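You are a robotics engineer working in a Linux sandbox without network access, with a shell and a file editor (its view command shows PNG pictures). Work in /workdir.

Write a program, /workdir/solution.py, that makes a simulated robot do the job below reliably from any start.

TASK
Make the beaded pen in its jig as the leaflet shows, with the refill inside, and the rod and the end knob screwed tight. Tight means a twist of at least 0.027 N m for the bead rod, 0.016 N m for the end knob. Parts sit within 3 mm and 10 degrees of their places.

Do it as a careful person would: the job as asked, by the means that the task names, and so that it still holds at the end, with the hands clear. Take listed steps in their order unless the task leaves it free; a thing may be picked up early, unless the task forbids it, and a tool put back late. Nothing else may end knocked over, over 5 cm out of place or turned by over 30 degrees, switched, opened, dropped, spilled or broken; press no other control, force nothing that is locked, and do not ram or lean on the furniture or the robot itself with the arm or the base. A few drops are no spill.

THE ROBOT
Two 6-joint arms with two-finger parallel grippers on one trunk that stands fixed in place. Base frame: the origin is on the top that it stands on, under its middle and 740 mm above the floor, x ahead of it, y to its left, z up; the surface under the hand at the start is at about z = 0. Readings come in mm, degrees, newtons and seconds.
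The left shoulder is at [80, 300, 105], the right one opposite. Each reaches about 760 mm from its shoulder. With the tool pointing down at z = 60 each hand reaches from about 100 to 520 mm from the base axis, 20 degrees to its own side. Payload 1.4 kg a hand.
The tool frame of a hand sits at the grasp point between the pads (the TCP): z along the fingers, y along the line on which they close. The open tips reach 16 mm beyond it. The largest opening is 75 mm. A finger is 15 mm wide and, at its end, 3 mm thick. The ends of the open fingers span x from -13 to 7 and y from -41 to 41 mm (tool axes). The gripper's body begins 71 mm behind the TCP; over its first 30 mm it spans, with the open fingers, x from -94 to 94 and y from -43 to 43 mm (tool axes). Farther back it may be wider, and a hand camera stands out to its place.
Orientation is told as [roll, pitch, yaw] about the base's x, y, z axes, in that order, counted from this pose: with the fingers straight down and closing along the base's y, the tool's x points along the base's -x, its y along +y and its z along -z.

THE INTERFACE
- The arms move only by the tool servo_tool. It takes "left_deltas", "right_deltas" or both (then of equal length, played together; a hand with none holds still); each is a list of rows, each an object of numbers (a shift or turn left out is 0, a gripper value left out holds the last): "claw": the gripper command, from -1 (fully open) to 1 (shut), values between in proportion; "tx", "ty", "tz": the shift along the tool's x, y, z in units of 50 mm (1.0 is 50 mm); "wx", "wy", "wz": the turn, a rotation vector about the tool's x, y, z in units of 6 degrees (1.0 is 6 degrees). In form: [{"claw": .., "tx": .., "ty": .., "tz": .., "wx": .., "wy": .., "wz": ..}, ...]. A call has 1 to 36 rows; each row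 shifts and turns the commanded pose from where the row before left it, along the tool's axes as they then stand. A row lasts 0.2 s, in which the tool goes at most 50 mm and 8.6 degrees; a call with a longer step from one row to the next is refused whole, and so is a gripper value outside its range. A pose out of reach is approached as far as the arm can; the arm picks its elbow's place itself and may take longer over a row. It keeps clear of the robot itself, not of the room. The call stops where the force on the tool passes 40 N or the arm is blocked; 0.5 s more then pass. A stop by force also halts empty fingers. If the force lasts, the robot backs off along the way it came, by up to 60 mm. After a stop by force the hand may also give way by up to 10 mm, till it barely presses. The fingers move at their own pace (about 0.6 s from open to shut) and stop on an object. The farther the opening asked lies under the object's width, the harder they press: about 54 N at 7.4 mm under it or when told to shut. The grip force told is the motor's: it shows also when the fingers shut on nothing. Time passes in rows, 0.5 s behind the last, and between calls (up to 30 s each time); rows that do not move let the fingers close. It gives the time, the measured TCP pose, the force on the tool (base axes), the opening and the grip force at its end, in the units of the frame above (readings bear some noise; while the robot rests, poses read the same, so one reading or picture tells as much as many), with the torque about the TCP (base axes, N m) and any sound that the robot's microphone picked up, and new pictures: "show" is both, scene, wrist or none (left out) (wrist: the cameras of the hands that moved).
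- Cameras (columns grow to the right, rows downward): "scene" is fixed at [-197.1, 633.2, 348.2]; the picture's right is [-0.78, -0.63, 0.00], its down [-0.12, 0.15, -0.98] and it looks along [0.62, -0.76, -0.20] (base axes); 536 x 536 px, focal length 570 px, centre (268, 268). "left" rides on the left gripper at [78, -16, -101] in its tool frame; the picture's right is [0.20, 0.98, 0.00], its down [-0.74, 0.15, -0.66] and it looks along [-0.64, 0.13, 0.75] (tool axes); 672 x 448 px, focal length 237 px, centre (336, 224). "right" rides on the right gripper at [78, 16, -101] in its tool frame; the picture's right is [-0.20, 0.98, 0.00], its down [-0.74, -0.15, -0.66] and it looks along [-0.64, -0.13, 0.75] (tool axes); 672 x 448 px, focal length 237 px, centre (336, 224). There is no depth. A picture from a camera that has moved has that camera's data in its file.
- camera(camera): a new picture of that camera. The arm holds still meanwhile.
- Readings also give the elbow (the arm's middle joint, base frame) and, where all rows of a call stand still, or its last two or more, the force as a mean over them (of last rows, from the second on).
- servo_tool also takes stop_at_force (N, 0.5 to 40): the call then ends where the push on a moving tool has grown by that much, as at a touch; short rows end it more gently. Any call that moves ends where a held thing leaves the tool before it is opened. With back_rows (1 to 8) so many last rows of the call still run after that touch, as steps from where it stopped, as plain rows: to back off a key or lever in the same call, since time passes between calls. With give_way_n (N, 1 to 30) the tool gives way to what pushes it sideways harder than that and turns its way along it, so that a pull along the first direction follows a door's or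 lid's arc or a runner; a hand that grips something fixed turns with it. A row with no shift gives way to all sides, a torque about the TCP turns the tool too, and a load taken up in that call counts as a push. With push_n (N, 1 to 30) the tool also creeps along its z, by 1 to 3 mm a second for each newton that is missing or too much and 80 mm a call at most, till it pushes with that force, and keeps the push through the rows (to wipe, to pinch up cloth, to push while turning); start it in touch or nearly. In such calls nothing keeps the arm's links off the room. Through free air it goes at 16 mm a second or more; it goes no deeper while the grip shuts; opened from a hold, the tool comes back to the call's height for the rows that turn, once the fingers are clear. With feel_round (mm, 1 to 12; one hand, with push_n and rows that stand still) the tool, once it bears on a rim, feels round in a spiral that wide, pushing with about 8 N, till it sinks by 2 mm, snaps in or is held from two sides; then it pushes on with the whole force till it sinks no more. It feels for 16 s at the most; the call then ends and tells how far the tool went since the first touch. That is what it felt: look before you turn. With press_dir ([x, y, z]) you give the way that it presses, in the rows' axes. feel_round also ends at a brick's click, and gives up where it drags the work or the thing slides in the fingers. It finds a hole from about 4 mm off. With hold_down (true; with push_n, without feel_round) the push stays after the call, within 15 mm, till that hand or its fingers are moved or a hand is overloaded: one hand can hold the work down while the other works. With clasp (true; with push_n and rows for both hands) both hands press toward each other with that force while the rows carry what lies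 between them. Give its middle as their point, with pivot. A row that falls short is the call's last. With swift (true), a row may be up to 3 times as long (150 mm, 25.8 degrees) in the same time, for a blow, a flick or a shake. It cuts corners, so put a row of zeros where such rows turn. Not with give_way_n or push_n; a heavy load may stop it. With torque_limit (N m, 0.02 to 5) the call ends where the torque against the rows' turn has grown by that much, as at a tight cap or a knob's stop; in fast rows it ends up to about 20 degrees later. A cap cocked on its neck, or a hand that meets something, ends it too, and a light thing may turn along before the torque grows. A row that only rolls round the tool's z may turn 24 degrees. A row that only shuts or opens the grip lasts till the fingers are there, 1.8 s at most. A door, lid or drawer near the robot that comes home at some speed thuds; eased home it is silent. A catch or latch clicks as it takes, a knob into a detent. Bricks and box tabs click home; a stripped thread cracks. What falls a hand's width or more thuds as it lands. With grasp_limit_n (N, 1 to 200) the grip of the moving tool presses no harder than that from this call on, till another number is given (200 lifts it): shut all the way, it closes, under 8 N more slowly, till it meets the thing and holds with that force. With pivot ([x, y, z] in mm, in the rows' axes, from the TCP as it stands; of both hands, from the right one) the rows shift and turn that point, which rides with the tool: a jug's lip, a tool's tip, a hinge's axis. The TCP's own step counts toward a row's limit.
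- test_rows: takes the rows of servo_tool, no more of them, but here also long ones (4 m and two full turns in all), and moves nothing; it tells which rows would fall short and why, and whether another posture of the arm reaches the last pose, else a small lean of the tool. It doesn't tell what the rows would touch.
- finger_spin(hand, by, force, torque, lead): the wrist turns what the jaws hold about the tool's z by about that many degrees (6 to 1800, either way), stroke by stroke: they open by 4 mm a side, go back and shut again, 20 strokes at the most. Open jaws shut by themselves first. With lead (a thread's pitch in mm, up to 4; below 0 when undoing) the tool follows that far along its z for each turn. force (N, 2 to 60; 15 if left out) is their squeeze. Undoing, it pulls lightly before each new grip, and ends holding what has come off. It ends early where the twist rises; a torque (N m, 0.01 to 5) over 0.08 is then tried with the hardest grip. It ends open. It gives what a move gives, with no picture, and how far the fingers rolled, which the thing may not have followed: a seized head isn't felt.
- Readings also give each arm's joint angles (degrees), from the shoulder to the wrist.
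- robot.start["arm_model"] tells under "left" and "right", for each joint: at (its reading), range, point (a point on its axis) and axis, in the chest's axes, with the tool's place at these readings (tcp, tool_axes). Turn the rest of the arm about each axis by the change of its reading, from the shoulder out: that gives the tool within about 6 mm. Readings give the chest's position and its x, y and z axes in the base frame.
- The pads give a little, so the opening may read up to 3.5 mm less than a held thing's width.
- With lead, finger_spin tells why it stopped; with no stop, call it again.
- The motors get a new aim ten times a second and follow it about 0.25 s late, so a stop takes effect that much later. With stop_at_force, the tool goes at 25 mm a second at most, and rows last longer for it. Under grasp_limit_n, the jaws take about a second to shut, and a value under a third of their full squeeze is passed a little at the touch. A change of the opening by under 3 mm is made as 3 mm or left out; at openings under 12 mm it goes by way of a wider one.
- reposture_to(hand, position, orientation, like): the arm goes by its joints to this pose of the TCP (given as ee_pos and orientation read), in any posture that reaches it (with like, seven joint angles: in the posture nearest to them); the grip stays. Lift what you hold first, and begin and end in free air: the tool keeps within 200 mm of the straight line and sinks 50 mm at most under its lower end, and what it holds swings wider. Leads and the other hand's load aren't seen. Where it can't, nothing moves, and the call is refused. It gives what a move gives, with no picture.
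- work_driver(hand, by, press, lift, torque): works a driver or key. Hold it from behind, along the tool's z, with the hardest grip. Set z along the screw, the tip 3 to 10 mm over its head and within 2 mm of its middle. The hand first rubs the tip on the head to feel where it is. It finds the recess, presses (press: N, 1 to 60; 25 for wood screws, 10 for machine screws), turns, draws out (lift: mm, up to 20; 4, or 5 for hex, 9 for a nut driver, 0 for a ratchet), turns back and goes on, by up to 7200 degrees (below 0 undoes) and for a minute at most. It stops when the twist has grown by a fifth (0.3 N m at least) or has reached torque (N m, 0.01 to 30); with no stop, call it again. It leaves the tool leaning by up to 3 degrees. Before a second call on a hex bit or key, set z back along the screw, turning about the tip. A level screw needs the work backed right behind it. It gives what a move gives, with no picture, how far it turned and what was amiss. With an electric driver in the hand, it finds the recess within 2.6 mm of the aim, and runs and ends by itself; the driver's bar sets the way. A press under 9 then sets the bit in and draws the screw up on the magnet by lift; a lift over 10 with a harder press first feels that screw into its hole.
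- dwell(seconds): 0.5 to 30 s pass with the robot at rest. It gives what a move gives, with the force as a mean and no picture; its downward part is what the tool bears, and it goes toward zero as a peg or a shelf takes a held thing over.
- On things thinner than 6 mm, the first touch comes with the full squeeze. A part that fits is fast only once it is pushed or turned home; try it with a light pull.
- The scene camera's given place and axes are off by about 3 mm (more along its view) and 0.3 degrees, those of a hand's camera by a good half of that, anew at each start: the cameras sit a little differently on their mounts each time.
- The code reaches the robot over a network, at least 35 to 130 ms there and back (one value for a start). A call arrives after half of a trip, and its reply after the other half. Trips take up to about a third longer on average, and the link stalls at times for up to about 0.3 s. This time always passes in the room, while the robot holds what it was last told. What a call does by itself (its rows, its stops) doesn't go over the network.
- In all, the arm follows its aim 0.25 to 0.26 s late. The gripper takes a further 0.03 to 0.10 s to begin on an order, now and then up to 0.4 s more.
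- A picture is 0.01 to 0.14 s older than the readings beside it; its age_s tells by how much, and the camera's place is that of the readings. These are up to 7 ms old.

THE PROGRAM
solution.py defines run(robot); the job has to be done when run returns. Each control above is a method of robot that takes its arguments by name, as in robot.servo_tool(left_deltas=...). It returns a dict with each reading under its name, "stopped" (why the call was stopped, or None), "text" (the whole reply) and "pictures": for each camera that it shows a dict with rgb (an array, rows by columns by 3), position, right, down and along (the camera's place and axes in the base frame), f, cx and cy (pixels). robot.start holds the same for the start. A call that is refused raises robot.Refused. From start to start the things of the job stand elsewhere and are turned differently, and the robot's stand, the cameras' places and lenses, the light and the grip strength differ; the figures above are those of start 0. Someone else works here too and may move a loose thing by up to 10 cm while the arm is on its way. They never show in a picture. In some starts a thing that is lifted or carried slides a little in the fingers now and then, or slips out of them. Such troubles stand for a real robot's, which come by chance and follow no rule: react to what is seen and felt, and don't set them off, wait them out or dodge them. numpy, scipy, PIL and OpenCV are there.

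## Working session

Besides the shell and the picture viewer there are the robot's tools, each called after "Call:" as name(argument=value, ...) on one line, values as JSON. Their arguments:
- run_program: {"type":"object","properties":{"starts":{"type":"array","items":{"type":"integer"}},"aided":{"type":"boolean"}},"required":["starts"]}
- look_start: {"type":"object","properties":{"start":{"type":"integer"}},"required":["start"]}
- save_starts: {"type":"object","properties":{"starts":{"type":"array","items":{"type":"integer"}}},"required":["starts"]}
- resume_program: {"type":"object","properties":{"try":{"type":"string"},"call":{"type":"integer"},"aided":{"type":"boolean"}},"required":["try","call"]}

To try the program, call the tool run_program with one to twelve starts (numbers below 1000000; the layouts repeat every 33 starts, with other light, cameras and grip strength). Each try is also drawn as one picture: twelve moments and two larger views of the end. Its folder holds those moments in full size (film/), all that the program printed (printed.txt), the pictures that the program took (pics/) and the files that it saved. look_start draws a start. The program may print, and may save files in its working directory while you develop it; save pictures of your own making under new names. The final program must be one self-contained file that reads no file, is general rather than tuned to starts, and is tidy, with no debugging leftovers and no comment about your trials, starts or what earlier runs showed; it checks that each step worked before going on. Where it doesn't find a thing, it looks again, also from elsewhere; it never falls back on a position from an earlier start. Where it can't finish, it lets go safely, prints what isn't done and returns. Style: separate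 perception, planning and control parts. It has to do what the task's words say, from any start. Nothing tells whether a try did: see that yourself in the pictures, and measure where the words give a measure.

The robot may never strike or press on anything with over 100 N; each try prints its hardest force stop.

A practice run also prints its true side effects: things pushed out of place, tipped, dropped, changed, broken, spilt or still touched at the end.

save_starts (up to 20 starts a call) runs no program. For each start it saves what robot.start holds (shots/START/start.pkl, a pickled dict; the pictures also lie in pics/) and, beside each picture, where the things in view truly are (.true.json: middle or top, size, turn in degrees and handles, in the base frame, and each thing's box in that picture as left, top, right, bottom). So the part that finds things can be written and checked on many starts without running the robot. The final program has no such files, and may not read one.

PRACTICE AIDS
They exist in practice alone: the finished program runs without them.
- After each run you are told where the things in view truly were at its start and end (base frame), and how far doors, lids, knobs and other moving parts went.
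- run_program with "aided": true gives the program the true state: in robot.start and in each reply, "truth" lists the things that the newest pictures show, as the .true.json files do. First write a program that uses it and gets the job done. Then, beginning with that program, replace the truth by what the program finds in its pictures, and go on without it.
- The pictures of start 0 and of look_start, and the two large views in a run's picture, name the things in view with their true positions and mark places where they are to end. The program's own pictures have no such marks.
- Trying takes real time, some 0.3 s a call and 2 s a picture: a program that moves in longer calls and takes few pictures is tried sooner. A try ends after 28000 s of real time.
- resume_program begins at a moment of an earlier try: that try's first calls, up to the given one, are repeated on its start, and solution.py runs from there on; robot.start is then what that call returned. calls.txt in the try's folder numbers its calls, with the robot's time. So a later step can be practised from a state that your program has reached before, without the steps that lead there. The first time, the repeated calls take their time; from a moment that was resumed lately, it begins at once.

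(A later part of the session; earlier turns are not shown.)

View /workdir/tmp/a.png

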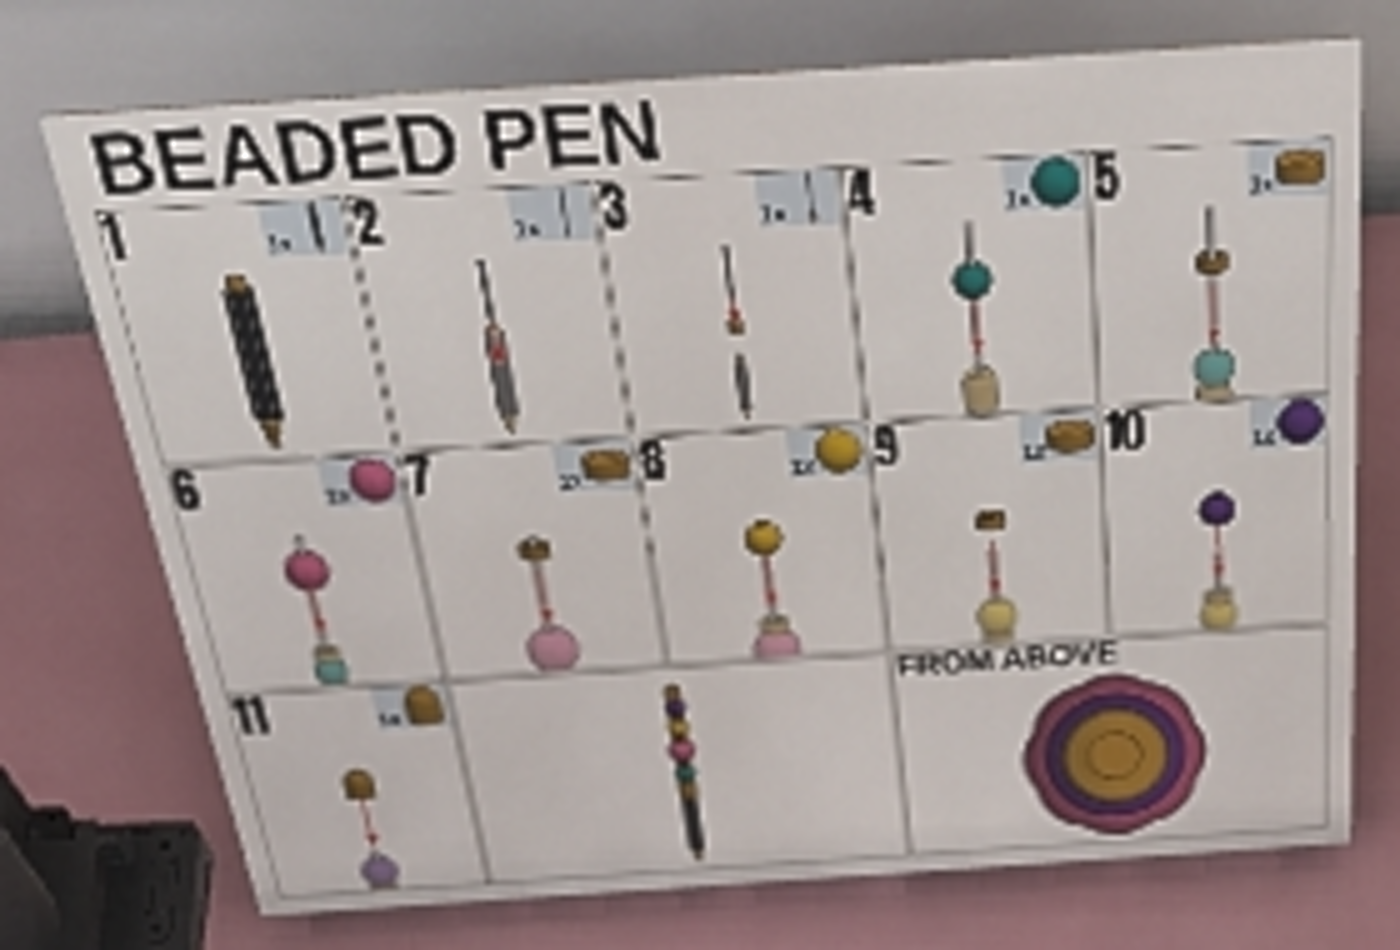

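```bash
cd /workdir
cat > base.py <<'E'
import numpy as np, os, pickle, json
from scipy.spatial.transform import Rotation as Rot
R0=np.diag([-1.,1,-1])
def Rof(o): return Rot.from_euler('xyz',o,degrees=True).as_matrix()@R0
def rpy(R): return Rot.from_matrix(R@R0).as_euler('xyz',degrees=True)
def pose(r,h): return np.array(r[h+'_ee_pos'],float),Rof(r[h+'_orientation'])
def rows_to(p,R,p1,R1,step=30,turn=7,claw=None,nmin=1):
    rv=Rot.from_matrix(R.T@R1).as_rotvec(degrees=True)
    n=int(max(nmin,np.ceil(np.linalg.norm(p1-p)/step),np.ceil(np.linalg.norm(rv)/turn)))
    rows=[]
    for i in range(n):
        Ri=R@Rot.from_rotvec(rv*i/n,degrees=True).as_matrix()
        d=Ri.T@(p1-p)/n/50; w=rv/n/6
        rows.append(dict(tx=d[0],ty=d[1],tz=d[2],wx=w[0],wy=w[1],wz=w[2]))
        if claw is not None: rows[-1]['claw']=claw
    return [{k:float(v) for k,v in r.items()} for r in rows]
E
cat base.py > solution.py; cat >> solution.py <<'E'
def run(robot):
    print(os.getcwd(), os.listdir('.'), os.path.exists('/workdir/base.py'), os.cpu_count())
    r=robot.start
    print(r.keys())
    def show(tag,r,h):
        print(tag,r['t'],r[h+'_ee_pos'],r[h+'_orientation'],'F',r[h+'_ft_force'],r[h+'_joint angles'],r['stopped'])
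    h='left'
    cmd=pose(r,h)
    for k in range(3):
        r=robot.servo_tool(left_deltas=[{}]*2 if k else [{'tx':0.0}]); show('still',r,h)
    def go(p,o,pic=True,**kw):
        nonlocal r,cmd
        p1,R1=np.array(p,float),Rof(o)
        rows=rows_to(*cmd,p1,R1)
        r=robot.servo_tool(**{h+'_deltas':rows},show='wrist' if pic else 'none'); cmd=(p1,R1)
        show(f'goal {p} {o}',r,h)
    go([400,297,200],[0,0,0],False)
    for k in range(3):
        r=robot.servo_tool(left_deltas=[{}]*2); show('still',r,h)
    go([340,200,200],[0,0,0])
    go([340,50,200],[0,0,0])
    go([340,50,110],[0,0,0])
    for k in range(8):
        go([340+0.5*(k+1),50,110],[0,0,0],False)
    for k in range(8):
        go([344,50+0.5*(k+1),110],[0,0,0],False)
    for k in range(8):
        go([344,54,110+0.5*(k+1)],[0,0,0],False)
    for k in range(8):
        go([344,54,114-0.5*(k+1)],[0,0,0],False)
    go([400,50,100],[0,0,0])
    go([400,50,50],[0,0,0])
    go([400,50,140],[0,0,0],False)
    go([400,250,140],[0,0,0])
    go([410,230,50],[0,0,0])
    go([400,250,140],[0,0,0],False)
    go([340,250,140],[0,0,0])
    print(r['text'])
    h='right'; cmd=pose(r,h)
    go([340,-160,130],[0,0,0])
    go([340,-160,60],[0,0,0])
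    go([380,-160,50],[0,0,0])
    go([340,-160,200],[0,0,0])
    print(r['truth'])
E
```

```text
(no output)
```

Call:
run_program(starts=[0], aided=true)

```text
start 0: the program ran to its end; ended at 50 s after 53 calls; force stops 1, the hardest at 40 N; side effects: none; picture: runs/004_start0/film.png
truly, at the start (base frame, mm): ink refill middle [339.0, 205.0, 39.0], turned -90.0 degrees; teal bead middle [204.0, -53.0, 7.0], turned -156.0 degrees; spacer bead middle [295.0, -115.0, 20.0], turned -90.0 degrees; pink bead middle [136.0, -107.0, 10.0], turned -52.0 degrees; spacer bead middle [364.0, -126.0, 11.0], turned -93.0 degrees; yellow bead middle [405.0, 123.0, 7.0], turned -144.0 degrees; purple bead middle [442.0, 156.0, 7.0], turned -169.0 degrees; bead rod middle [340.0, 250.0, 58.0], turned -90.0 degrees; end knob middle [437.0, 244.0, 7.0], turned -122.0 degrees; white bead middle [385.0, -205.0, 24.0], turned -90.0 degrees; orange bead middle [340.0, -160.0, 24.0], turned -90.0 degrees; leaflet middle [583.0, -58.0, 133.0], turned -96.0 degrees
truly, at the end (base frame, mm): ink refill middle [339.0, 205.0, 39.0], turned -90.0 degrees; teal bead middle [204.0, -53.0, 7.0], turned -156.0 degrees; spacer bead middle [295.0, -115.0, 20.0], turned -90.0 degrees; pink bead middle [136.0, -107.0, 10.0], turned -52.0 degrees; spacer bead middle [364.0, -126.0, 11.0], turned -93.0 degrees; yellow bead middle [405.0, 123.0, 7.0], turned -144.0 degrees; spacer bead middle [308.0, -167.0, 11.0], turned -89.0 degrees; purple bead middle [442.0, 156.0, 7.0], turned -169.0 degrees; bead rod middle [326.0, 247.0, 58.0], turned -89.0 degrees; end knob middle [437.0, 244.0, 7.0], turned -122.0 degrees; orange bead middle [340.0, -160.0, 24.0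], turned -90.0 degrees; white bead middle [385.0, -205.0, 24.0], turned -90.0 degrees; pen barrel middle [340.0, 50.0, 44.0], turned -90.0 degrees; leaflet middle [583.0, -58.0, 133.0], turned -96.0 degrees
 hardest at 40 N
goal [340, -160, 130] [0, 0, 0] 45.8 [340.3, -158.8, 129.0] [0.4, 0.6, 0.4] F [2.8, 1.7, 0.7] [23.3, 18.4, 0.0, 82.3, 79.6, 89.4, 22.9] None
goal [340, -160, 60] [0, 0, 0] 47.0 [341.8, -159.3, 64.5] [0.5, -0.1, -0.1] F [-0.3, 0.3, -0.1] [23.2, 19.1, 0.0, 96.1, 64.6, 89.6, 23.2] None
goal [380, -160, 50] [0, 0, 0] 48.0 [380.0, -156.6, 51.9] [0.4, 0.0, -0.2] F [-2.3, -0.8, -0.7] [21.3, 27.7, 0.0, 86.6, 65.5, 89.6, 21.5] None
goal [340, -160, 200] [0, 0, 0] 49.8 [350.0, -159.7, 161.1] [0.2, 0.0, 0.0] F [3.7, 1.0, 1.5] [22.7, 21.0, 0.0, 71.4, 87.5, 89.8, 22.7] None
[{'name': 'ink refill', 'centre': [339.0, 205.0, 39.0], 'size': [3.0, 3.0, 62.0], 'yaw': -90.0, 'tilt': 2, 'foot_top_z': [8.0, 70.0]}, {'name': 'teal bead', 'centre': [204.0, -53.0, 7.0], 'size': [16.0, 16.0, 14.0], 'yaw': -156.0, 'tilt': 0, 'foot_top_z': [0.0, 14.0]}, {'name': 'spacer bead', 'centre': [295.0, -115.0, 20.0], 'size': [12.0, 12.0, 5.0], 'yaw': -90.0, 'tilt': 0, 'foot_top_z': [17.0, 22.0]}, {'name': 'pink bead', 'centre': [136.0, -107.0, 10.0], 'size': [21.0, 21.0, 20.0], 'yaw': -52.0, 'tilt': 57, 'foot_top_z': [-7.0, 27.0]}, {'name': 'spacer bead', 'centre': [364.0, -126.0, 11.0], 'size': [12.0, 12.0, 5.0], 'yaw': -93.0, 'tilt': 0, 'foot_top_z': [8.0, 13.0]}, {'name': 'yellow bead', 'centre': [405.0, 123.0, 7.0], 'size': [16.0, 16.0, 14.0], 'yaw': -144.0, 'tilt': 0, 'foot_top_z': [0.0, 14.0]}, {'name': 'spacer bead', 'centre': [308.0, -167.0, 11.0], 'size': [12.0, 12.0, 5.0], 'yaw': -89.0, 'tilt': 0, 'foot_top_z': [8.0, 13.0]}, {'name': 'purple bead', 'centre': [442.0, 156.0, 7.0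], 'size': [16.0, 16.0, 14.0], 'yaw': -169.0, 'tilt': 0, 'foot_top_z': [0.0, 14.0]}, {'name': 'bead rod', 'centre': [326.0, 247.0, 58.0], 'size': [14.0, 14.0, 100.0], 'yaw': -89.0, 'tilt': 18, 'foot_top_z': [8.0, 107.0]}, {'name': 'end knob', 'centre': [437.0, 244.0, 7.0], 'size': [12.0, 12.0, 13.0], 'yaw': -122.0, 'tilt': 0, 'foot_top_z': [0.0, 13.0]}, {'name': 'orange bead', 'centre': [340.0, -160.0, 24.0], 'size': [16.0, 16.0, 14.0], 'yaw': -90.0, 'tilt': 0, 'foot_top_z': [17.0, 31.0]}, {'name': 'white bead', 'centre': [385.0, -205.0, 24.0], 'size': [16.0, 16.0, 14.0], 'yaw': -90.0, 'tilt': 0, 'foot_top_z': [17.0, 31.0]}, {'name': 'pen barrel', 'centre': [340.0, 50.0, 44.0], 'size': [10.0, 12.0, 71.0], 'yaw': -90.0, 'tilt': 2, 'foot_top_z': [8.0, 79.0]}, {'name': 'leaflet', 'centre': [583.0, -58.0, 133.0], 'size': [420.0, 193.0, 265.0], 'yaw': -96.0, 'tilt': 0, 'foot_top_z': [0.0, 265.0]}]
```

```bash
cd /workdir/runs/004_start0; ls . pics film; cut -c1-200 printed.txt | head -75; head -12 calls.txt | cut -c1-200
```

```text
.:
calls.txt
film
film.png
pics
printed.txt
solution.py

film:
00_0s.png
01_6s.png
02_11s.png
03_17s.png
04_22s.png
05_27s.png
06_27s.png
07_33s.png
08_38s.png
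09_44s.png
10_50s.png
11_50s.png

pics:
000_left.json
000_left.png
000_right.json
000_right.png
000_scene.json
000_scene.png
009_left.json
009_left.png
010_left.json
010_left.png
011_left.json
011_left.png
049_left.json
049_left.png
050_left.json
050_left.png
053_left.json
053_left.png
054_left.json
054_left.png
056_left.json
056_left.png
058_right.json
058_right.png
059_right.json
059_right.png
060_right.json
060_right.png
061_right.json
061_right.png
/workdir/runs/004_start0 ['.link', 'solution.py', 'printed.txt', 'pics'] True 2
dict_keys(['stopped', 'text', 't', 'left_ee_pos', 'left_orientation', 'left_ft_force', 'left_wrist_torque', 'left_opening', 'left_grip_force', 'left_joint angles', 'left_elbow', 'right_ee_pos', 'right
still 0.8 [396.9, 296.7, 120.9] [-0.1, 1.5, 0.0] F [-0.5, -0.5, -0.2] [0.4, 25.9, 0.0, 73.9, 81.7, 89.9, 0.4] None
still 1.8 [396.9, 296.7, 120.9] [-0.1, 1.5, 0.0] F [0.0, 0.8, -0.5] [0.4, 25.9, 0.0, 73.9, 81.7, 89.9, 0.4] None
still 2.7 [396.9, 296.7, 120.9] [-0.1, 1.5, 0.0] F [0.8, 0.3, -0.3] [0.4, 25.9, 0.0, 73.9, 81.7, 89.9, 0.4] None
goal [400, 297, 200] [0, 0, 0] 3.7 [396.6, 296.3, 148.9] [-0.2, 0.9, -0.1] F [-0.8, 0.2, -0.9] [0.5, 26.1, 0.0, 67.0, 87.7, 89.8, 0.4] None
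still 4.6 [396.6, 296.3, 148.9] [-0.2, 0.9, -0.1] F [-0.4, 1.0, 0.1] [0.5, 26.1, 0.0, 67.0, 87.7, 89.8, 0.4] None
still 5.6 [396.7, 296.3, 148.9] [-0.2, 0.9, -0.1] F [-1.5, -0.1, -0.9] [0.5, 26.1, 0.0, 67.0, 87.7, 89.8, 0.4] None
still 6.6 [396.7, 296.3, 148.9] [-0.2, 0.9, -0.1] F [-0.9, -0.2, -0.2] [0.5, 26.1, 0.0, 67.0, 87.7, 89.8, 0.4] None
goal [340, 200, 200] [0, 0, 0] 7.9 [337.2, 198.9, 150.3] [-0.2, 1.0, -0.3] F [0.8, 0.3, 1.0] [17.2, 15.4, 0.0, 81.4, 84.1, 89.5, 17.0] None
goal [340, 50, 200] [0, 0, 0] 9.3 [336.8, 86.9, 150.2] [-0.4, 0.7, -0.2] F [-1.9, 0.6, -1.8] [33.3, 26.9, 0.0, 65.5, 87.9, 89.3, 33.1] None
goal [340, 50, 110] [0, 0, 0] 10.5 [336.9, 83.3, 64.8] [-1.3, 0.0, -0.1] F [0.0, -0.4, 1.7] [33.5, 25.8, 0.0, 86.6, 67.0, 88.9, 33.5] None
goal [340.5, 50, 110] [0, 0, 0] 11.3 [337.0, 84.0, 64.0] [-1.3, 0.0, 0.0] F [0.3, -0.4, 1.6] [33.5, 25.7, 0.0, 86.8, 66.8, 88.9, 33.5] None
goal [341.0, 50, 110] [0, 0, 0] 12.0 [337.0, 84.1, 62.8] [-1.3, 0.0, 0.0] F [0.0, 0.7, 0.9] [33.5, 25.7, 0.0, 87.1, 66.4, 88.9, 33.5] None
goal [341.5, 50, 110] [0, 0, 0] 12.8 [337.3, 84.7, 62.2] [-1.3, 0.1, 0.0] F [0.6, -1.0, 0.0] [33.4, 25.9, 0.0, 87.1, 66.4, 88.9, 33.4] None
goal [342.0, 50, 110] [0, 0, 0] 13.6 [337.3, 84.6, 62.2] [-1.3, 0.1, 0.0] F [-0.8, -0.8, 0.9] [33.4, 25.9, 0.0, 87.1, 66.4, 88.9, 33.4] None
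goal [342.5, 50, 110] [0, 0, 0] 14.3 [337.3, 84.6, 62.2] [-1.2, 0.1, 0.0] F [-0.3, -0.5, 0.7] [33.4, 25.9, 0.0, 87.1, 66.4, 88.9, 33.4] None
goal [343.0, 50, 110] [0, 0, 0] 15.1 [337.3, 84.3, 60.5] [-1.1, 0.3, 0.1] F [-0.1, 1.0, 0.0] [33.4, 26.2, 0.0, 87.0, 66.4, 88.9, 33.4] None
goal [343.5, 50, 110] [0, 0, 0] 15.8 [337.3, 84.3, 60.5] [-1.1, 0.3, 0.1] F [0.8, 0.7, 0.4] [33.4, 26.2, 0.0, 87.0, 66.4, 88.9, 33.4] None
goal [344.0, 50, 110] [0, 0, 0] 16.6 [337.5, 84.2, 60.0] [-1.0, 0.4, 0.1] F [-0.5, 0.3, 0.2] [33.4, 26.4, 0.0, 86.8, 66.5, 89.0, 33.4] None
goal [344, 50.5, 110] [0, 0, 0] 17.4 [337.9, 85.1, 60.0] [-1.0, 0.4, 0.1] F [0.0, -0.9, 0.2] [33.3, 26.4, 0.0, 86.8, 66.5, 89.0, 33.4] None
goal [344, 51.0, 110] [0, 0, 0] 18.2 [338.0, 84.6, 59.4] [-1.1, 0.3, -0.1] F [0.6, 0.0, 0.2] [33.3, 26.4, 0.0, 87.0, 66.3, 88.9, 33.3] None
goal [344, 51.5, 110] [0, 0, 0] 19.0 [338.5, 85.1, 59.3] [-1.1, 0.3, 0.0] F [0.5, -0.6, 1.1] [33.2, 26.4, 0.0, 87.0, 66.2, 88.9, 33.2] None
goal [344, 52.0, 110] [0, 0, 0] 19.7 [338.5, 85.1, 59.3] [-1.1, 0.3, 0.0] F [-0.4, -0.8, 0.3] [33.2, 26.4, 0.0, 87.0, 66.3, 88.9, 33.2] None
goal [344, 52.5, 110] [0, 0, 0] 20.5 [338.4, 85.1, 59.3] [-1.1, 0.3, 0.0] F [-0.2, -0.7, 0.3] [33.2, 26.4, 0.0, 87.0, 66.3, 88.9, 33.2] None
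goal [344, 53.0, 110] [0, 0, 0] 21.3 [338.4, 85.1, 59.3] [-1.1, 0.3, 0.0] F [-0.2, 0.1, 0.5] [33.2, 26.4, 0.0, 87.0, 66.3, 88.9, 33.2] None
goal [344, 53.5, 110] [0, 0, 0] 22.0 [338.5, 85.1, 59.2] [-1.1, 0.3, 0.0] F [-0.1, -0.3, 1.2] [33.2, 26.4, 0.0, 87.0, 66.2, 88.9, 33.2] None
goal [344, 54.0, 110] [0, 0, 0] 22.8 [338.5, 85.1, 59.2] [-1.1, 0.3, -0.1] F [-0.8, -1.4, 0.6] [33.2, 26.4, 0.0, 87.0, 66.2, 88.9, 33.2] None
goal [344, 54, 110.5] [0, 0, 0] 23.6 [338.4, 85.2, 59.3] [-1.1, 0.3, -0.1] F [-1.0, -1.3, -0.8] [33.2, 26.4, 0.0, 87.0, 66.3, 88.9, 33.2] None
goal [344, 54, 111.0] [0, 0, 0] 24.3 [338.4, 85.2, 59.3] [-1.1, 0.3, 0.0] F [-1.2, -2.0, -0.6] [33.2, 26.4, 0.0, 87.0, 66.3, 88.9, 33.2] None
goal [344, 54, 111.5] [0, 0, 0] 25.1 [338.4, 85.1, 59.3] [-1.1, 0.3, 0.0] F [0.5, -1.0, 0.0] [33.2, 26.4, 0.0, 87.0, 66.3, 88.9, 33.2] None
goal [344, 54, 112.0] [0, 0, 0] 25.9 [338.6, 85.5, 59.8] [-1.1, 0.3, -0.1] F [-1.2, 0.3, -0.9] [33.2, 26.4, 0.0, 86.8, 66.4, 88.9, 33.1] None
goal [344, 54, 112.5] [0, 0, 0] 26.6 [338.7, 85.6, 60.0] [-1.1, 0.3, -0.1] F [-0.2, -1.5, -0.2] [33.2, 26.4, 0.0, 86.9, 66.4, 88.9, 33.1] None
goal [344, 54, 113.0] [0, 0, 0] 27.4 [338.7, 85.5, 59.9] [-1.1, 0.3, -0.1] F [-0.2, -0.9, 0.2] [33.2, 26.4, 0.0, 86.9, 66.4, 88.9, 33.1] None
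goal [344, 54, 113.5] [0, 0, 0] 28.2 [338.7, 85.5, 59.9] [-1.1, 0.3, -0.1] F [-0.5, -1.7, -0.4] [33.2, 26.4, 0.0, 86.8, 66.4, 88.9, 33.1] None
goal [344, 54, 114.0] [0, 0, 0] 28.9 [338.7, 85.6, 60.3] [-1.1, 0.3, -0.1] F [-0.2, -0.7, -0.6] [33.2, 26.4, 0.0, 86.8, 66.5, 88.9, 33.1] None
goal [344, 54, 113.5] [0, 0, 0] 29.7 [338.7, 85.5, 60.3] [-1.1, 0.3, -0.1] F [0.6, -1.4, 0.0] [33.2, 26.4, 0.0, 86.8, 66.5, 88.9, 33.1] None
goal [344, 54, 113.0] [0, 0, 0] 30.4 [338.7, 85.5, 60.3] [-1.1, 0.3, -0.1] F [-0.8, -0.9, 0.4] [33.2, 26.4, 0.0, 86.8, 66.5, 88.9, 33.1] None
goal [344, 54, 112.5] [0, 0, 0] 31.2 [338.9, 85.4, 60.2] [-1.2, 0.2, -0.1] F [0.1, -1.9, -0.1] [33.2, 26.3, 0.0, 86.9, 66.3, 88.9, 33.1] None
goal [344, 54, 112.0] [0, 0, 0] 32.0 [338.8, 85.5, 60.2] [-1.2, 0.2, -0.1] F [0.7, -2.3, 0.4] [33.2, 26.3, 0.0, 86.9, 66.3, 88.9, 33.1] None
goal [344, 54, 111.5] [0, 0, 0] 32.8 [338.8, 85.4, 59.5] [-1.2, 0.2, -0.1] F [-0.2, -1.7, 0.4] [33.2, 26.3, 0.0, 87.1, 66.1, 88.9, 33.1] None
goal [344, 54, 111.0] [0, 0, 0] 33.5 [338.9, 85.3, 59.4] [-1.2, 0.2, -0.1] F [-0.1, -0.8, 0.6] [33.2, 26.3, 0.0, 87.1, 66.1, 88.9, 33.1] None
goal [344, 54, 110.5] [0, 0, 0] 34.3 [338.9, 85.3, 59.4] [-1.2, 0.2, -0.1] F [-0.2, -1.5, -0.2] [33.2, 26.3, 0.0, 87.1, 66.1, 88.9, 33.1] None
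goal [344, 54, 110.0] [0, 0, 0] 35.3 [339.2, 85.3, 59.3] [-1.4, 0.0, -0.1] F [2.4, -1.3, 1.8] [33.1, 26.2, 0.0, 87.3, 65.8, 88.8, 33.1] None
goal [400, 50, 100] [0, 0, 0] 36.2 [383.3, 87.3, 50.7] [-0.4, 2.6, -0.6] F [-2.7, 1.1, -0.4] [29.5, 38.0, 0.0, 71.4, 72.7, 88.3, 28.9] None
goal [400, 50, 50] [0, 0, 0] 37.2 [394.5, 83.0, 30.0] [-1.4, -1.0, -0.2] F [0.8, -1.5, 15.2] [29.6, 37.6, 0.0, 75.9, 64.9, 89.3, 29.3] None
goal [400, 50, 140] [0, 0, 0] 38.4 [394.9, 85.7, 87.7] [-0.6, 0.4, -0.1] F [0.9, -1.1, 1.0] [29.2, 38.4, 0.0, 61.9, 79.8, 89.3, 29.2] None
goal [400, 250, 140] [0, 0, 0] 40.4 [394.7, 287.6, 83.4] [-0.3, 0.6, 0.1] F [-0.8, 0.3, -1.0] [1.8, 24.7, 0.0, 84.0, 72.0, 89.7, 1.8] None
goal [410, 230, 50] [0, 0, 0] 41.9 [403.0, 272.8, 16.7] [-0.1, 0.0, 0.0] F [0.2, 0.7, 0.1] [4.0, 29.0, 0.0, 92.9, 58.0, 89.9, 4.0] stopped in row 4 (left hand): the force on the tool passed its limit 
goal [400, 250, 140] [0, 0, 0] 43.3 [392.6, 290.2, 103.7] [0.0, 0.4, 0.0] F [1.4, 0.0, -0.1] [1.4, 23.8, 0.0, 80.7, 76.0, 90.0, 1.4] None
goal [340, 250, 140] [0, 0, 0] 44.2 [334.4, 292.1, 105.2] [0.0, 0.1, 0.0] F [2.1, 1.2, 0.4] [1.4, 10.4, 0.0, 97.7, 72.0, 90.0, 1.4] None
t: 44.2
left_ee_pos: [334.4, 292.1, 105.2]
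left_orientation: [0.0, 0.1, 0.0]
left_ft_force: [2.1, 1.2, 0.4]
left_wrist_torque: [0.0, 0.02, 0.03]
left_opening: 75.0
left_grip_force: 0.2
left_joint angles: [1.4, 10.4, 0.0, 97.7, 72.0, 90.0, 1.4]
left_elbow: [128.1, 298.0, 365.0]
right_ee_pos: [399.1, -296.8, 126.5]
right_orientation: [0.3, 1.2, 0.0]
right_ft_force: [-0.2, 0.2, 0.3]
right_wrist_torque: [-0.02, -0.01, -0.01]
right_opening: 75.0
right_grip_force: 0.1
right_joint angles: [0.3, 26.3, 0.0, 71.9, 82.9, 89.7, 0.3]
right_elbow: [197.0, -298.9, 341.9]
left joints allow a turn about the tool's z of: [120.0, -120.0]
chest position: [-0.0, -0.1, 105.1]
chest axes: [[1.0, 0.0, 0.0], [0.0, 1.0, 0.0], [0.0, 0.0, 1.0]]
stops so far: 1, the hardest at 40 N
goal [340, -160, 130] [0, 0, 0] 45.8 [340.3, -158.8, 129.0] [0.4, 0.6, 0.4] F [2.8, 1.7, 0.7] [23.3, 18.4, 0.0, 82.3, 79.6, 89.4, 22.9] None
goal [340, -160, 60] [0, 0, 0] 47.0 [341.8, -159.3, 64.5] [0.5, -0.1, -0.1] F [-0.3, 0.3, -0.1] [23.2, 19.1, 0.0, 96.1, 64.6, 89.6, 23.2] None
goal [380, -160, 50] [0, 0, 0] 48.0 [380.0, -156.6, 51.9] [0.4, 0.0, -0.2] F [-2.3, -0.8, -0.7] [21.3, 27.7, 0.0, 86.6, 65.5, 89.6, 21.5] None
1 0.8 s servo_tool
2 1.8 s servo_tool
3 2.7 s servo_tool
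4 3.7 s servo_tool
5 4.6 s servo_tool
6 5.6 s servo_tool
7 6.6 s servo_tool
8 7.9 s servo_tool
9 9.3 s servo_tool
10 10.5 s servo_tool
11 11.3 s servo_tool
12 12.0 s servo_tool
```

View /workdir/runs/004_start0/film.png

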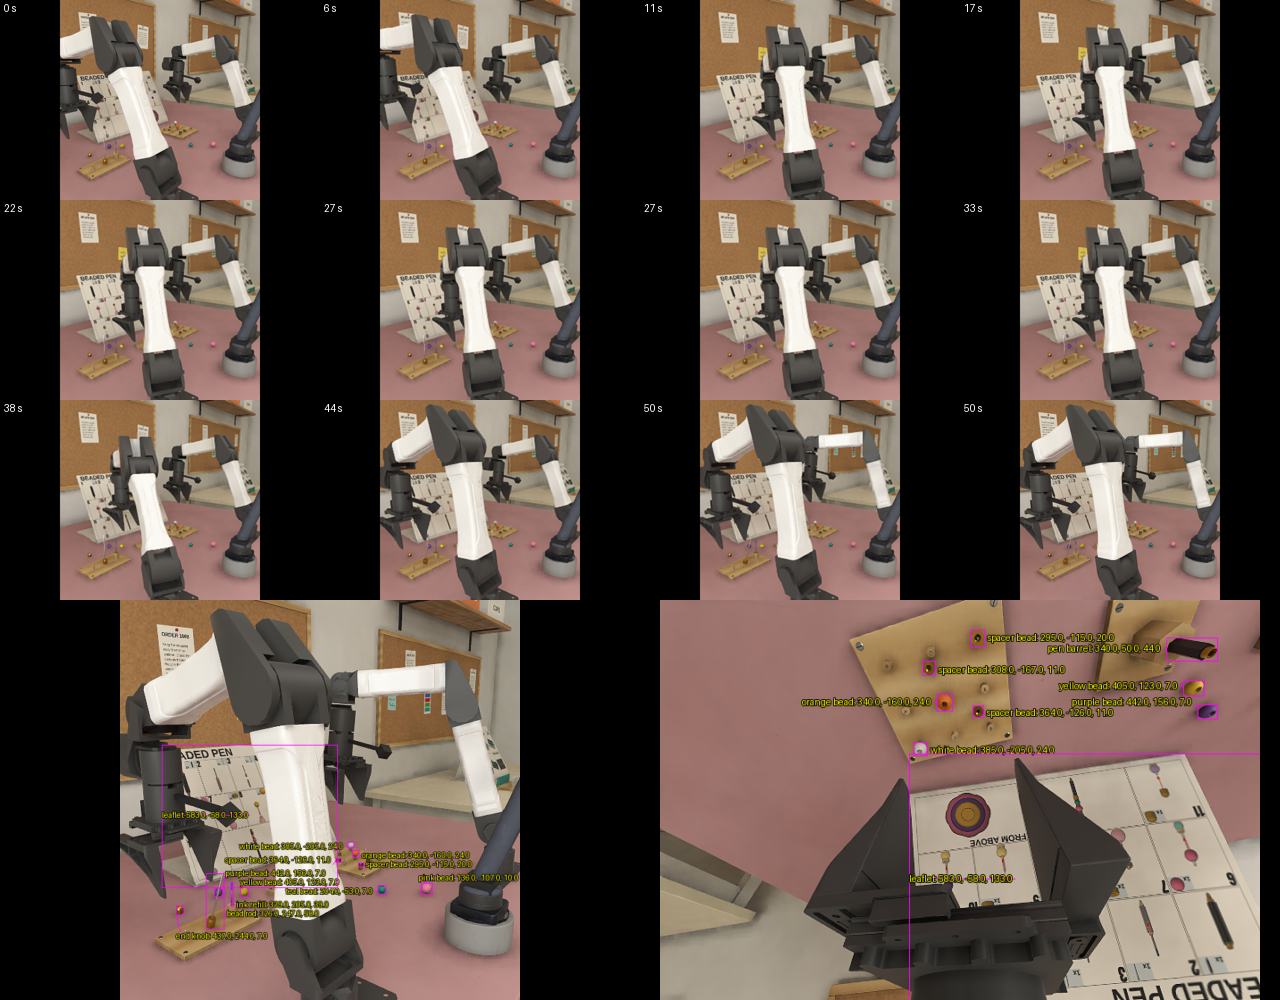

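```bash
cd /workdir/runs/004_start0/pics; python3 -c "
import cv2,numpy as np
n=['011_left','049_left','050_left','053_left','059_right','060_right']
I=[cv2.imread(x+'.png') for x in n]
cv2.imwrite('/workdir/tmp/a.png',np.vstack([np.hstack(I[:3]),np.hstack(I[3:])]))"; ls -la ../; cat ../calls.txt | tail -15
```

```text
total 1088
drwxr-xr-x 4 agent agent    4096 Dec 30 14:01 .
drwxr-xr-x 4 agent agent    4096 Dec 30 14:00 ..
-rw-r--r-- 1 agent agent    1095 Jan  1  1970 calls.txt
drwxr-xr-x 2 agent agent    4096 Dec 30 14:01 film
-rw-r--r-- 1 agent agent 1076512 Jan  1  1970 film.png
drwxr-xr-x 2 agent agent    4096 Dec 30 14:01 pics
-rw-r--r-- 1 agent agent   10610 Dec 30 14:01 printed.txt
-rw-r--r-- 1 agent agent    2446 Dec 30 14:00 solution.py
39 32.8 s servo_tool
40 33.5 s servo_tool
41 34.3 s servo_tool
42 35.3 s servo_tool
43 36.2 s servo_tool
44 37.2 s servo_tool
45 38.4 s servo_tool
46 40.4 s servo_tool
47 41.9 s servo_tool
48 43.3 s servo_tool
49 44.2 s servo_tool
50 45.8 s servo_tool
51 47.0 s servo_tool
52 48.0 s servo_tool
53 49.8 s servo_tool
```

View /workdir/tmp/a.png

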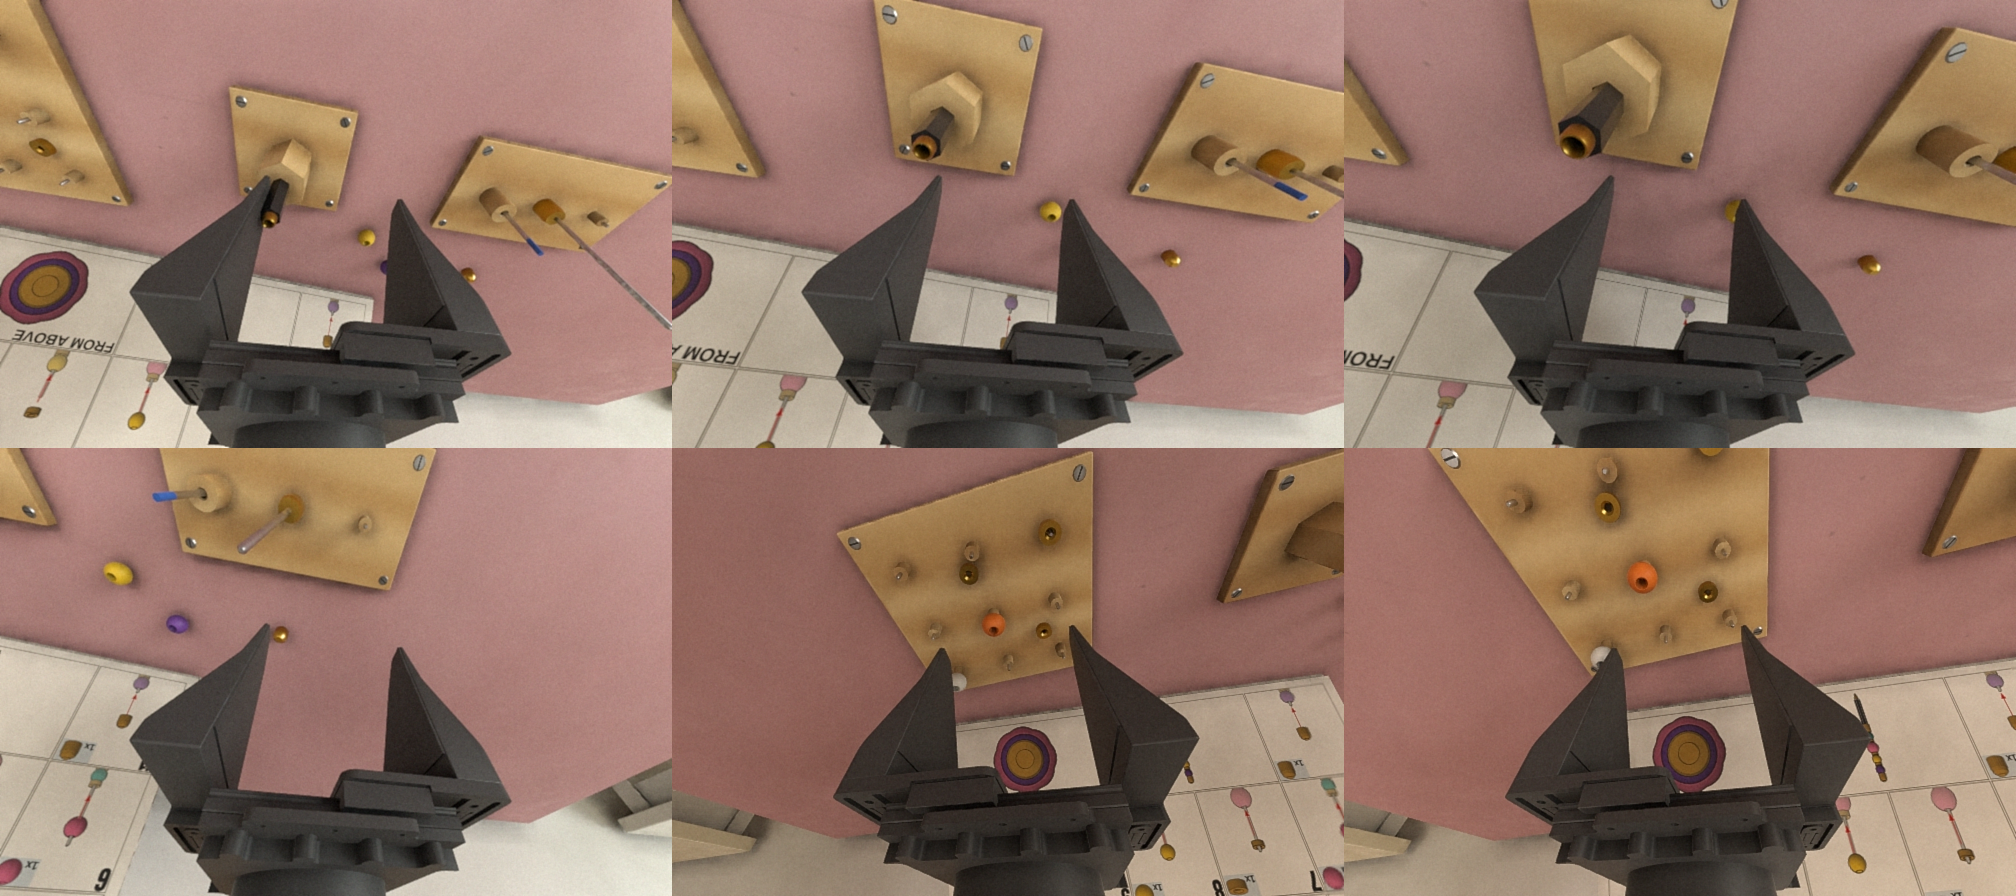

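```bash
cd /workdir
cat > kin.py <<'E'
import numpy as np
from scipy.spatial.transform import Rotation as Rot
R0=np.diag([-1.,1,-1])
def Rof(o): return Rot.from_euler('xyz',o,degrees=True).as_matrix()@R0
def rpy(R): return Rot.from_matrix(R@R0).as_euler('xyz',degrees=True)
def rot(axis,deg):
    a=np.asarray(axis,float); a=a/np.linalg.norm(a); t=np.radians(deg)
    K=np.array([[0,-a[2],a[1]],[a[2],0,-a[0]],[-a[1],a[0],0]])
    return np.eye(3)+np.sin(t)*K+(1-np.cos(t))*K@K
def rotvec(R): return Rot.from_matrix(R).as_rotvec(degrees=True)
def frame(R,p):
    T=np.eye(4); T[:3,:3]=R; T[:3,3]=p; return T
def inv(T): return frame(T[:3,:3].T,-T[:3,:3].T@T[:3,3])
SIX=[0,1,3,4,5,6]
class Chain:
    def __init__(s,start,h):
        m=start['arm_model'][h]
        c=np.array(start['chest position'],float) if 'chest position' in start else np.array([0,0,105.])
        c=np.array([0,0,105.])
        s.q0=np.array(m['at'])[SIX]; s.lim=np.array(m['range'])[SIX]
        s.pt=np.array(m['point'])[SIX]+c; s.ax=np.array(m['axis'])[SIX]; s.ax/=np.linalg.norm(s.ax,axis=1)[:,None]
        U,_,V=np.linalg.svd(np.array(m['tool_axes']).T)
        s.T0=frame(U@V,np.array(m['tcp'])+c)
    def fk(s,q,jac=False):
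        T=np.eye(4); P=[];A=[]
        for j in range(6):
            P.append(T[:3,:3]@s.pt[j]+T[:3,3]); A.append(T[:3,:3]@s.ax[j])
            R=rot(s.ax[j],q[j]-s.q0[j]); T=T@frame(R,s.pt[j]-R@s.pt[j])
        T=T@s.T0
        if not jac: return T
        A=np.array(A);P=np.array(P)
        return T,np.vstack([np.radians(np.cross(A,T[:3,3]-P)).T,A.T])
    def ik(s,T,q):
        q=np.array(q,float)
        for i in range(40):
            F,J=s.fk(q,True)
            e=np.r_[T[:3,3]-F[:3,3],rotvec(T[:3,:3]@F[:3,:3].T)]
            if np.abs(e).max()<1e-4: return q
            d=np.linalg.solve(J.T@J+1e-4*np.eye(6),J.T@e)
            q+=d*min(1,25/np.abs(d).max())
        return None
def row(A,B):
    D=inv(A)@B; w=rotvec(D[:3,:3])/6; t=D[:3,3]/50
    return dict(tx=float(t[0]),ty=float(t[1]),tz=float(t[2]),wx=float(w[0]),wy=float(w[1]),wz=float(w[2]))
def line(A,B,step=30,turn=7,nmin=1):
    rv=rotvec(A[:3,:3].T@B[:3,:3]); d=B[:3,3]-A[:3,3]
    n=int(max(nmin,np.ceil(np.linalg.norm(d)/step),np.ceil(np.linalg.norm(rv)/turn)))
    return [frame(A[:3,:3]@Rot.from_rotvec(rv*i/n,degrees=True).as_matrix(),A[:3,3]+d*i/n) for i in range(1,n+1)]
def rows(A,path):
    return [row(a,b) for a,b in zip([A]+path[:-1],path)]
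def readT(r,h): return frame(Rof(r[h+'_orientation']),r[h+'_ee_pos'])
def readq(r,h): return np.array(r[h+'_joint angles'])[SIX]
def lean(p,az,th,roll=0):
    return frame(rot([0,0,1],az)@rot([0,1,0],-th)@R0@rot([0,0,1],roll),p)
E
cat > solution.py <<'E'
import sys; sys.path.insert(0,'/workdir')
from kin import *
import pickle
np.set_printoptions(precision=2,suppress=True,linewidth=200)
def run(robot):
    r=robot.start; H=['left','right']
    C={h:Chain(r,h) for h in H}
    log=[]
    print(robot.test_rows(left_deltas=[{'tx':0.0}])['text'])
    print(robot.test_rows(left_deltas=[{'tz':-3.0}])['text'])
    cmd={}
    for h,s in zip(H,(1,-1)):
        T=lean([330,s*170,190],-s*25,25)
        r=robot.reposture_to(hand=h,position=T[:3,3].tolist(),orientation=rpy(T[:3,:3]).tolist())
        print(r['text']); cmd[h]=T
    qc={h:C[h].ik(cmd[h],readq(r,h)) for h in H}
    def step(dq,n=1,tag=''):
        nonlocal r
        kw={}
        for h in H:
            path=[C[h].fk(qc[h]+dq*(i+1)/n) for i in range(n)]
            kw[h+'_deltas']=rows(cmd[h],path); cmd[h]=path[-1]; qc[h]=qc[h]+dq
        r=robot.servo_tool(**kw)
        log.append(dict(tag=tag,t=r['t'],qc={h:qc[h].copy() for h in H},q={h:readq(r,h) for h in H},T={h:readT(r,h) for h in H},F={h:r[h+'_ft_force'] for h in H}))
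    step(np.zeros(6))
    for j in range(6):
        e=np.eye(6)[j]*(0.12 if j<3 else 0.2)
        for s in [1]*10+[-1]*20+[1]*10: step(s*e,tag=f'j{j}')
    rng=np.random.default_rng(0); off=np.zeros(6)
    for k in range(40):
        new=rng.uniform(-1,1,6)*np.array([3,2,2,4,4,4])
        step(new-off,n=rng.integers(1,5),tag='rand'); off=new
        if k%5==0: step(np.zeros(6),tag='still'); step(np.zeros(6),n=8,tag='still')
    pickle.dump(log,open('log.pkl','wb'))
E
```

```text
(no output)
```

Call:
run_program(starts=[0,2])

```text
start 0: the program ran to its end; ended at 256 s after 301 calls; force stops 0; side effects: none; picture: runs/005_start0/film.png
truly, at the start (base frame, mm): ink refill middle [339.0, 205.0, 39.0], turned -90.0 degrees; teal bead middle [204.0, -53.0, 7.0], turned -156.0 degrees; spacer bead middle [295.0, -115.0, 20.0], turned -90.0 degrees; pink bead middle [136.0, -107.0, 10.0], turned -52.0 degrees; spacer bead middle [364.0, -126.0, 11.0], turned -93.0 degrees; yellow bead middle [405.0, 123.0, 7.0], turned -144.0 degrees; purple bead middle [442.0, 156.0, 7.0], turned -169.0 degrees; bead rod middle [340.0, 250.0, 58.0], turned -90.0 degrees; end knob middle [437.0, 244.0, 7.0], turned -122.0 degrees; white bead middle [385.0, -205.0, 24.0], turned -90.0 degrees; orange bead middle [340.0, -160.0, 24.0], turned -90.0 degrees; leaflet middle [583.0, -58.0, 133.0], turned -96.0 degrees
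truly, at the end (base frame, mm): ink refill middle [339.0, 205.0, 39.0], turned -90.0 degrees; teal bead middle [204.0, -53.0, 7.0], turned -156.0 degrees; spacer bead middle [295.0, -115.0, 20.0], turned -90.0 degrees; pink bead middle [136.0, -107.0, 10.0], turned -52.0 degrees; spacer bead middle [364.0, -126.0, 11.0], turned -93.0 degrees; yellow bead middle [405.0, 123.0, 7.0], turned -144.0 degrees; purple bead middle [442.0, 156.0, 7.0], turned -169.0 degrees; bead rod middle [340.0, 250.0, 58.0], turned -90.0 degrees; end knob middle [437.0, 244.0, 7.0], turned -122.0 degrees; orange bead middle [340.0, -160.0, 24.0], turned -90.0 degrees; white bead middle [385.0, -205.0, 24.0], turned -90.0 degrees; pen barrel middle [340.0, 50.0, 44.0], turned -90.0 degrees; leaflet middle [583.0, -58.0, 133.0], turned -96.0 degrees
every row is in reach
left hand would fall short: row 1 (row 1: joint 4 at its end (1 is at the shoulder); short by 125.0 mm and 0.0 degrees; no clear posture reaches the last pose from here; it does with the tool turned by [0.0, -30.0, 0.0] degrees about the base axes)
t: 1.3
left_ee_pos: [330.4, 169.0, 190.9]
left_orientation: [-0.4, -25.3, -25.0]
left_ft_force: [0.6, 0.5, -0.2]
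left_wrist_torque: [-0.02, -0.05, -0.01]
left_opening: 75.0
left_grip_force: 0.0
left_joint angles: [25.7, -5.9, 0.0, 96.1, 64.6, 89.9, 0.6]
left_elbow: [53.0, 303.0, 368.1]
right_ee_pos: [399.1, -296.8, 126.5]
right_orientation: [0.3, 1.2, 0.0]
right_ft_force: [0.3, 0.3, 0.0]
right_wrist_torque: [-0.01, 0.0, 0.03]
right_opening: 75.0
right_grip_force: 0.1
right_joint angles: [0.3, 26.3, 0.0, 71.9, 82.9, 89.7, 0.3]
right_elbow: [197.0, -298.9, 341.9]
chest position: [-0.0, -0.1, 105.1]
chest axes: [[1.0, 0.0, 0.0], [0.0, 1.0, 0.0], [0.0, 0.0, 1.0]]
t: 2.4
left_ee_pos: [330.6, 169.3, 190.8]
left_orientation: [-0.4, -25.2, -24.9]
left_ft_force: [0.4, 0.5, 0.9]
left_wrist_torque: [0.0, -0.01, 0.0]
left_opening: 75.0
left_grip_force: 0.0
left_joint angles: [25.6, -5.9, 0.0, 96.1, 64.6, 89.9, 0.6]
left_elbow: [53.0, 303.0, 368.1]
right_ee_pos: [331.3, -169.3, 188.5]
right_orientation: [0.5, -25.2, 25.1]
right_ft_force: [1.4, 1.5, 1.0]
right_wrist_torque: [-0.01, 0.03, -0.01]
right_opening: 75.0
right_grip_force: 0.0
right_joint angles: [25.5, -5.8, 0.0, 96.5, 64.1, 89.7, 0.4]
right_elbow: [54.0, -303.1, 367.9]
chest position: [-0.0, -0.1, 105.1]
chest axes: [[1.0, 0.0, 0.0], [0.0, 1.0, 0.0], [0.0, 0.0, 1.0]]

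start 2: the program ran to its end; ended at 268 s after 301 calls; force stops 0; side effects: none; picture: runs/005_start2/film.png
truly, at the start (base frame, mm): ink refill middle [339.0, 255.0, 39.0], turned -90.0 degrees; teal bead middle [348.0, 62.0, 15.0], turned -38.0 degrees; spacer bead middle [304.0, -80.0, 11.0], turned -110.0 degrees; pink bead middle [405.0, 74.0, 10.0], turned 79.0 degrees; spacer bead middle [328.0, -154.0, 11.0], turned -108.0 degrees; yellow bead middle [380.0, -14.0, 7.0], turned 135.0 degrees; spacer bead middle [373.0, -88.0, 11.0], turned -88.0 degrees; purple bead middle [220.0, -93.0, 7.0], turned 164.0 degrees; bead rod middle [340.0, 300.0, 58.0], turned -90.0 degrees; end knob middle [258.0, 160.0, 7.0], turned -131.0 degrees; white bead middle [385.0, -155.0, 24.0], turned -90.0 degrees; pen barrel middle [340.0, 100.0, 44.0], turned -90.0 degrees; orange bead middle [340.0, -110.0, 24.0], turned -90.0 degrees; leaflet middle [643.0, 29.0, 133.0], turned -92.0 degrees
truly, at the end (base frame, mm): ink refill middle [339.0, 255.0, 39.0], turned -90.0 degrees; teal bead middle [348.0, 62.0, 15.0], turned -38.0 degrees; spacer bead middle [304.0, -80.0, 11.0], turned -110.0 degrees; pink bead middle [405.0, 74.0, 10.0], turned 79.0 degrees; spacer bead middle [328.0, -154.0, 11.0], turned -108.0 degrees; yellow bead middle [380.0, -14.0, 7.0], turned 135.0 degrees; spacer bead middle [373.0, -88.0, 11.0], turned -88.0 degrees; purple bead middle [220.0, -93.0, 7.0], turned 164.0 degrees; bead rod middle [340.0, 300.0, 58.0], turned -90.0 degrees; end knob middle [258.0, 160.0, 7.0], turned -131.0 degrees; pen barrel middle [340.0, 100.0, 44.0], turned -90.0 degrees; white bead middle [385.0, -155.0, 24.0], turned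 -90.0 degrees; orange bead middle [340.0, -110.0, 24.0], turned -90.0 degrees; leaflet middle [643.0, 29.0, 133.0], turned -92.0 degrees
every row is in reach
left hand would fall short: row 1 (row 1: joint 4 at its end (1 is at the shoulder); short by 116.0 mm and 0.0 degrees; no clear posture reaches the last pose from here; it does with the tool turned by [0.0, -30.0, 0.0] degrees about the base axes)
t: 1.4
left_ee_pos: [330.2, 169.5, 192.1]
left_orientation: [-0.1, -25.3, -25.1]
left_ft_force: [-0.8, 0.5, -0.1]
left_wrist_torque: [-0.04, 0.01, -0.01]
left_opening: 74.9
left_grip_force: 0.1
left_joint angles: [25.8, -6.1, 0.0, 96.0, 64.8, 90.3, 0.7]
left_elbow: [53.0, 302.9, 368.1]
right_ee_pos: [397.7, -296.7, 121.0]
right_orientation: [0.2, 1.7, 0.1]
right_ft_force: [0.0, -0.1, -0.2]
right_wrist_torque: [0.01, -0.04, 0.0]
right_opening: 74.9
right_grip_force: 0.0
right_joint angles: [0.4, 26.3, 0.0, 73.3, 82.0, 89.8, 0.3]
right_elbow: [196.9, -299.0, 342.2]
chest position: [0.1, 0.1, 105.1]
chest axes: [[1.0, 0.0, 0.0], [0.0, 1.0, 0.0], [0.0, 0.0, 1.0]]
t: 2.5
left_ee_pos: [330.3, 169.5, 191.9]
left_orientation: [-0.1, -25.3, -25.0]
left_ft_force: [-0.1, -0.1, -0.2]
left_wrist_torque: [-0.06, 0.03, -0.02]
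left_opening: 74.9
left_grip_force: 0.0
left_joint angles: [25.8, -6.0, 0.0, 96.0, 64.8, 90.2, 0.7]
left_elbow: [53.0, 302.9, 368.1]
right_ee_pos: [331.2, -169.5, 192.8]
right_orientation: [0.3, -25.6, 24.8]
right_ft_force: [0.3, 0.1, 0.6]
right_wrist_torque: [0.0, -0.03, 0.02]
right_opening: 74.9
right_grip_force: 0.1
right_joint angles: [25.6, -6.1, 0.0, 95.8, 64.6, 90.0, 0.7]
right_elbow: [52.9, -303.0, 368.0]
chest position: [0.1, 0.1, 105.1]
chest axes: [[1.0, 0.0, 0.0], [0.0, 1.0, 0.0], [0.0, 0.0, 1.0]]
```

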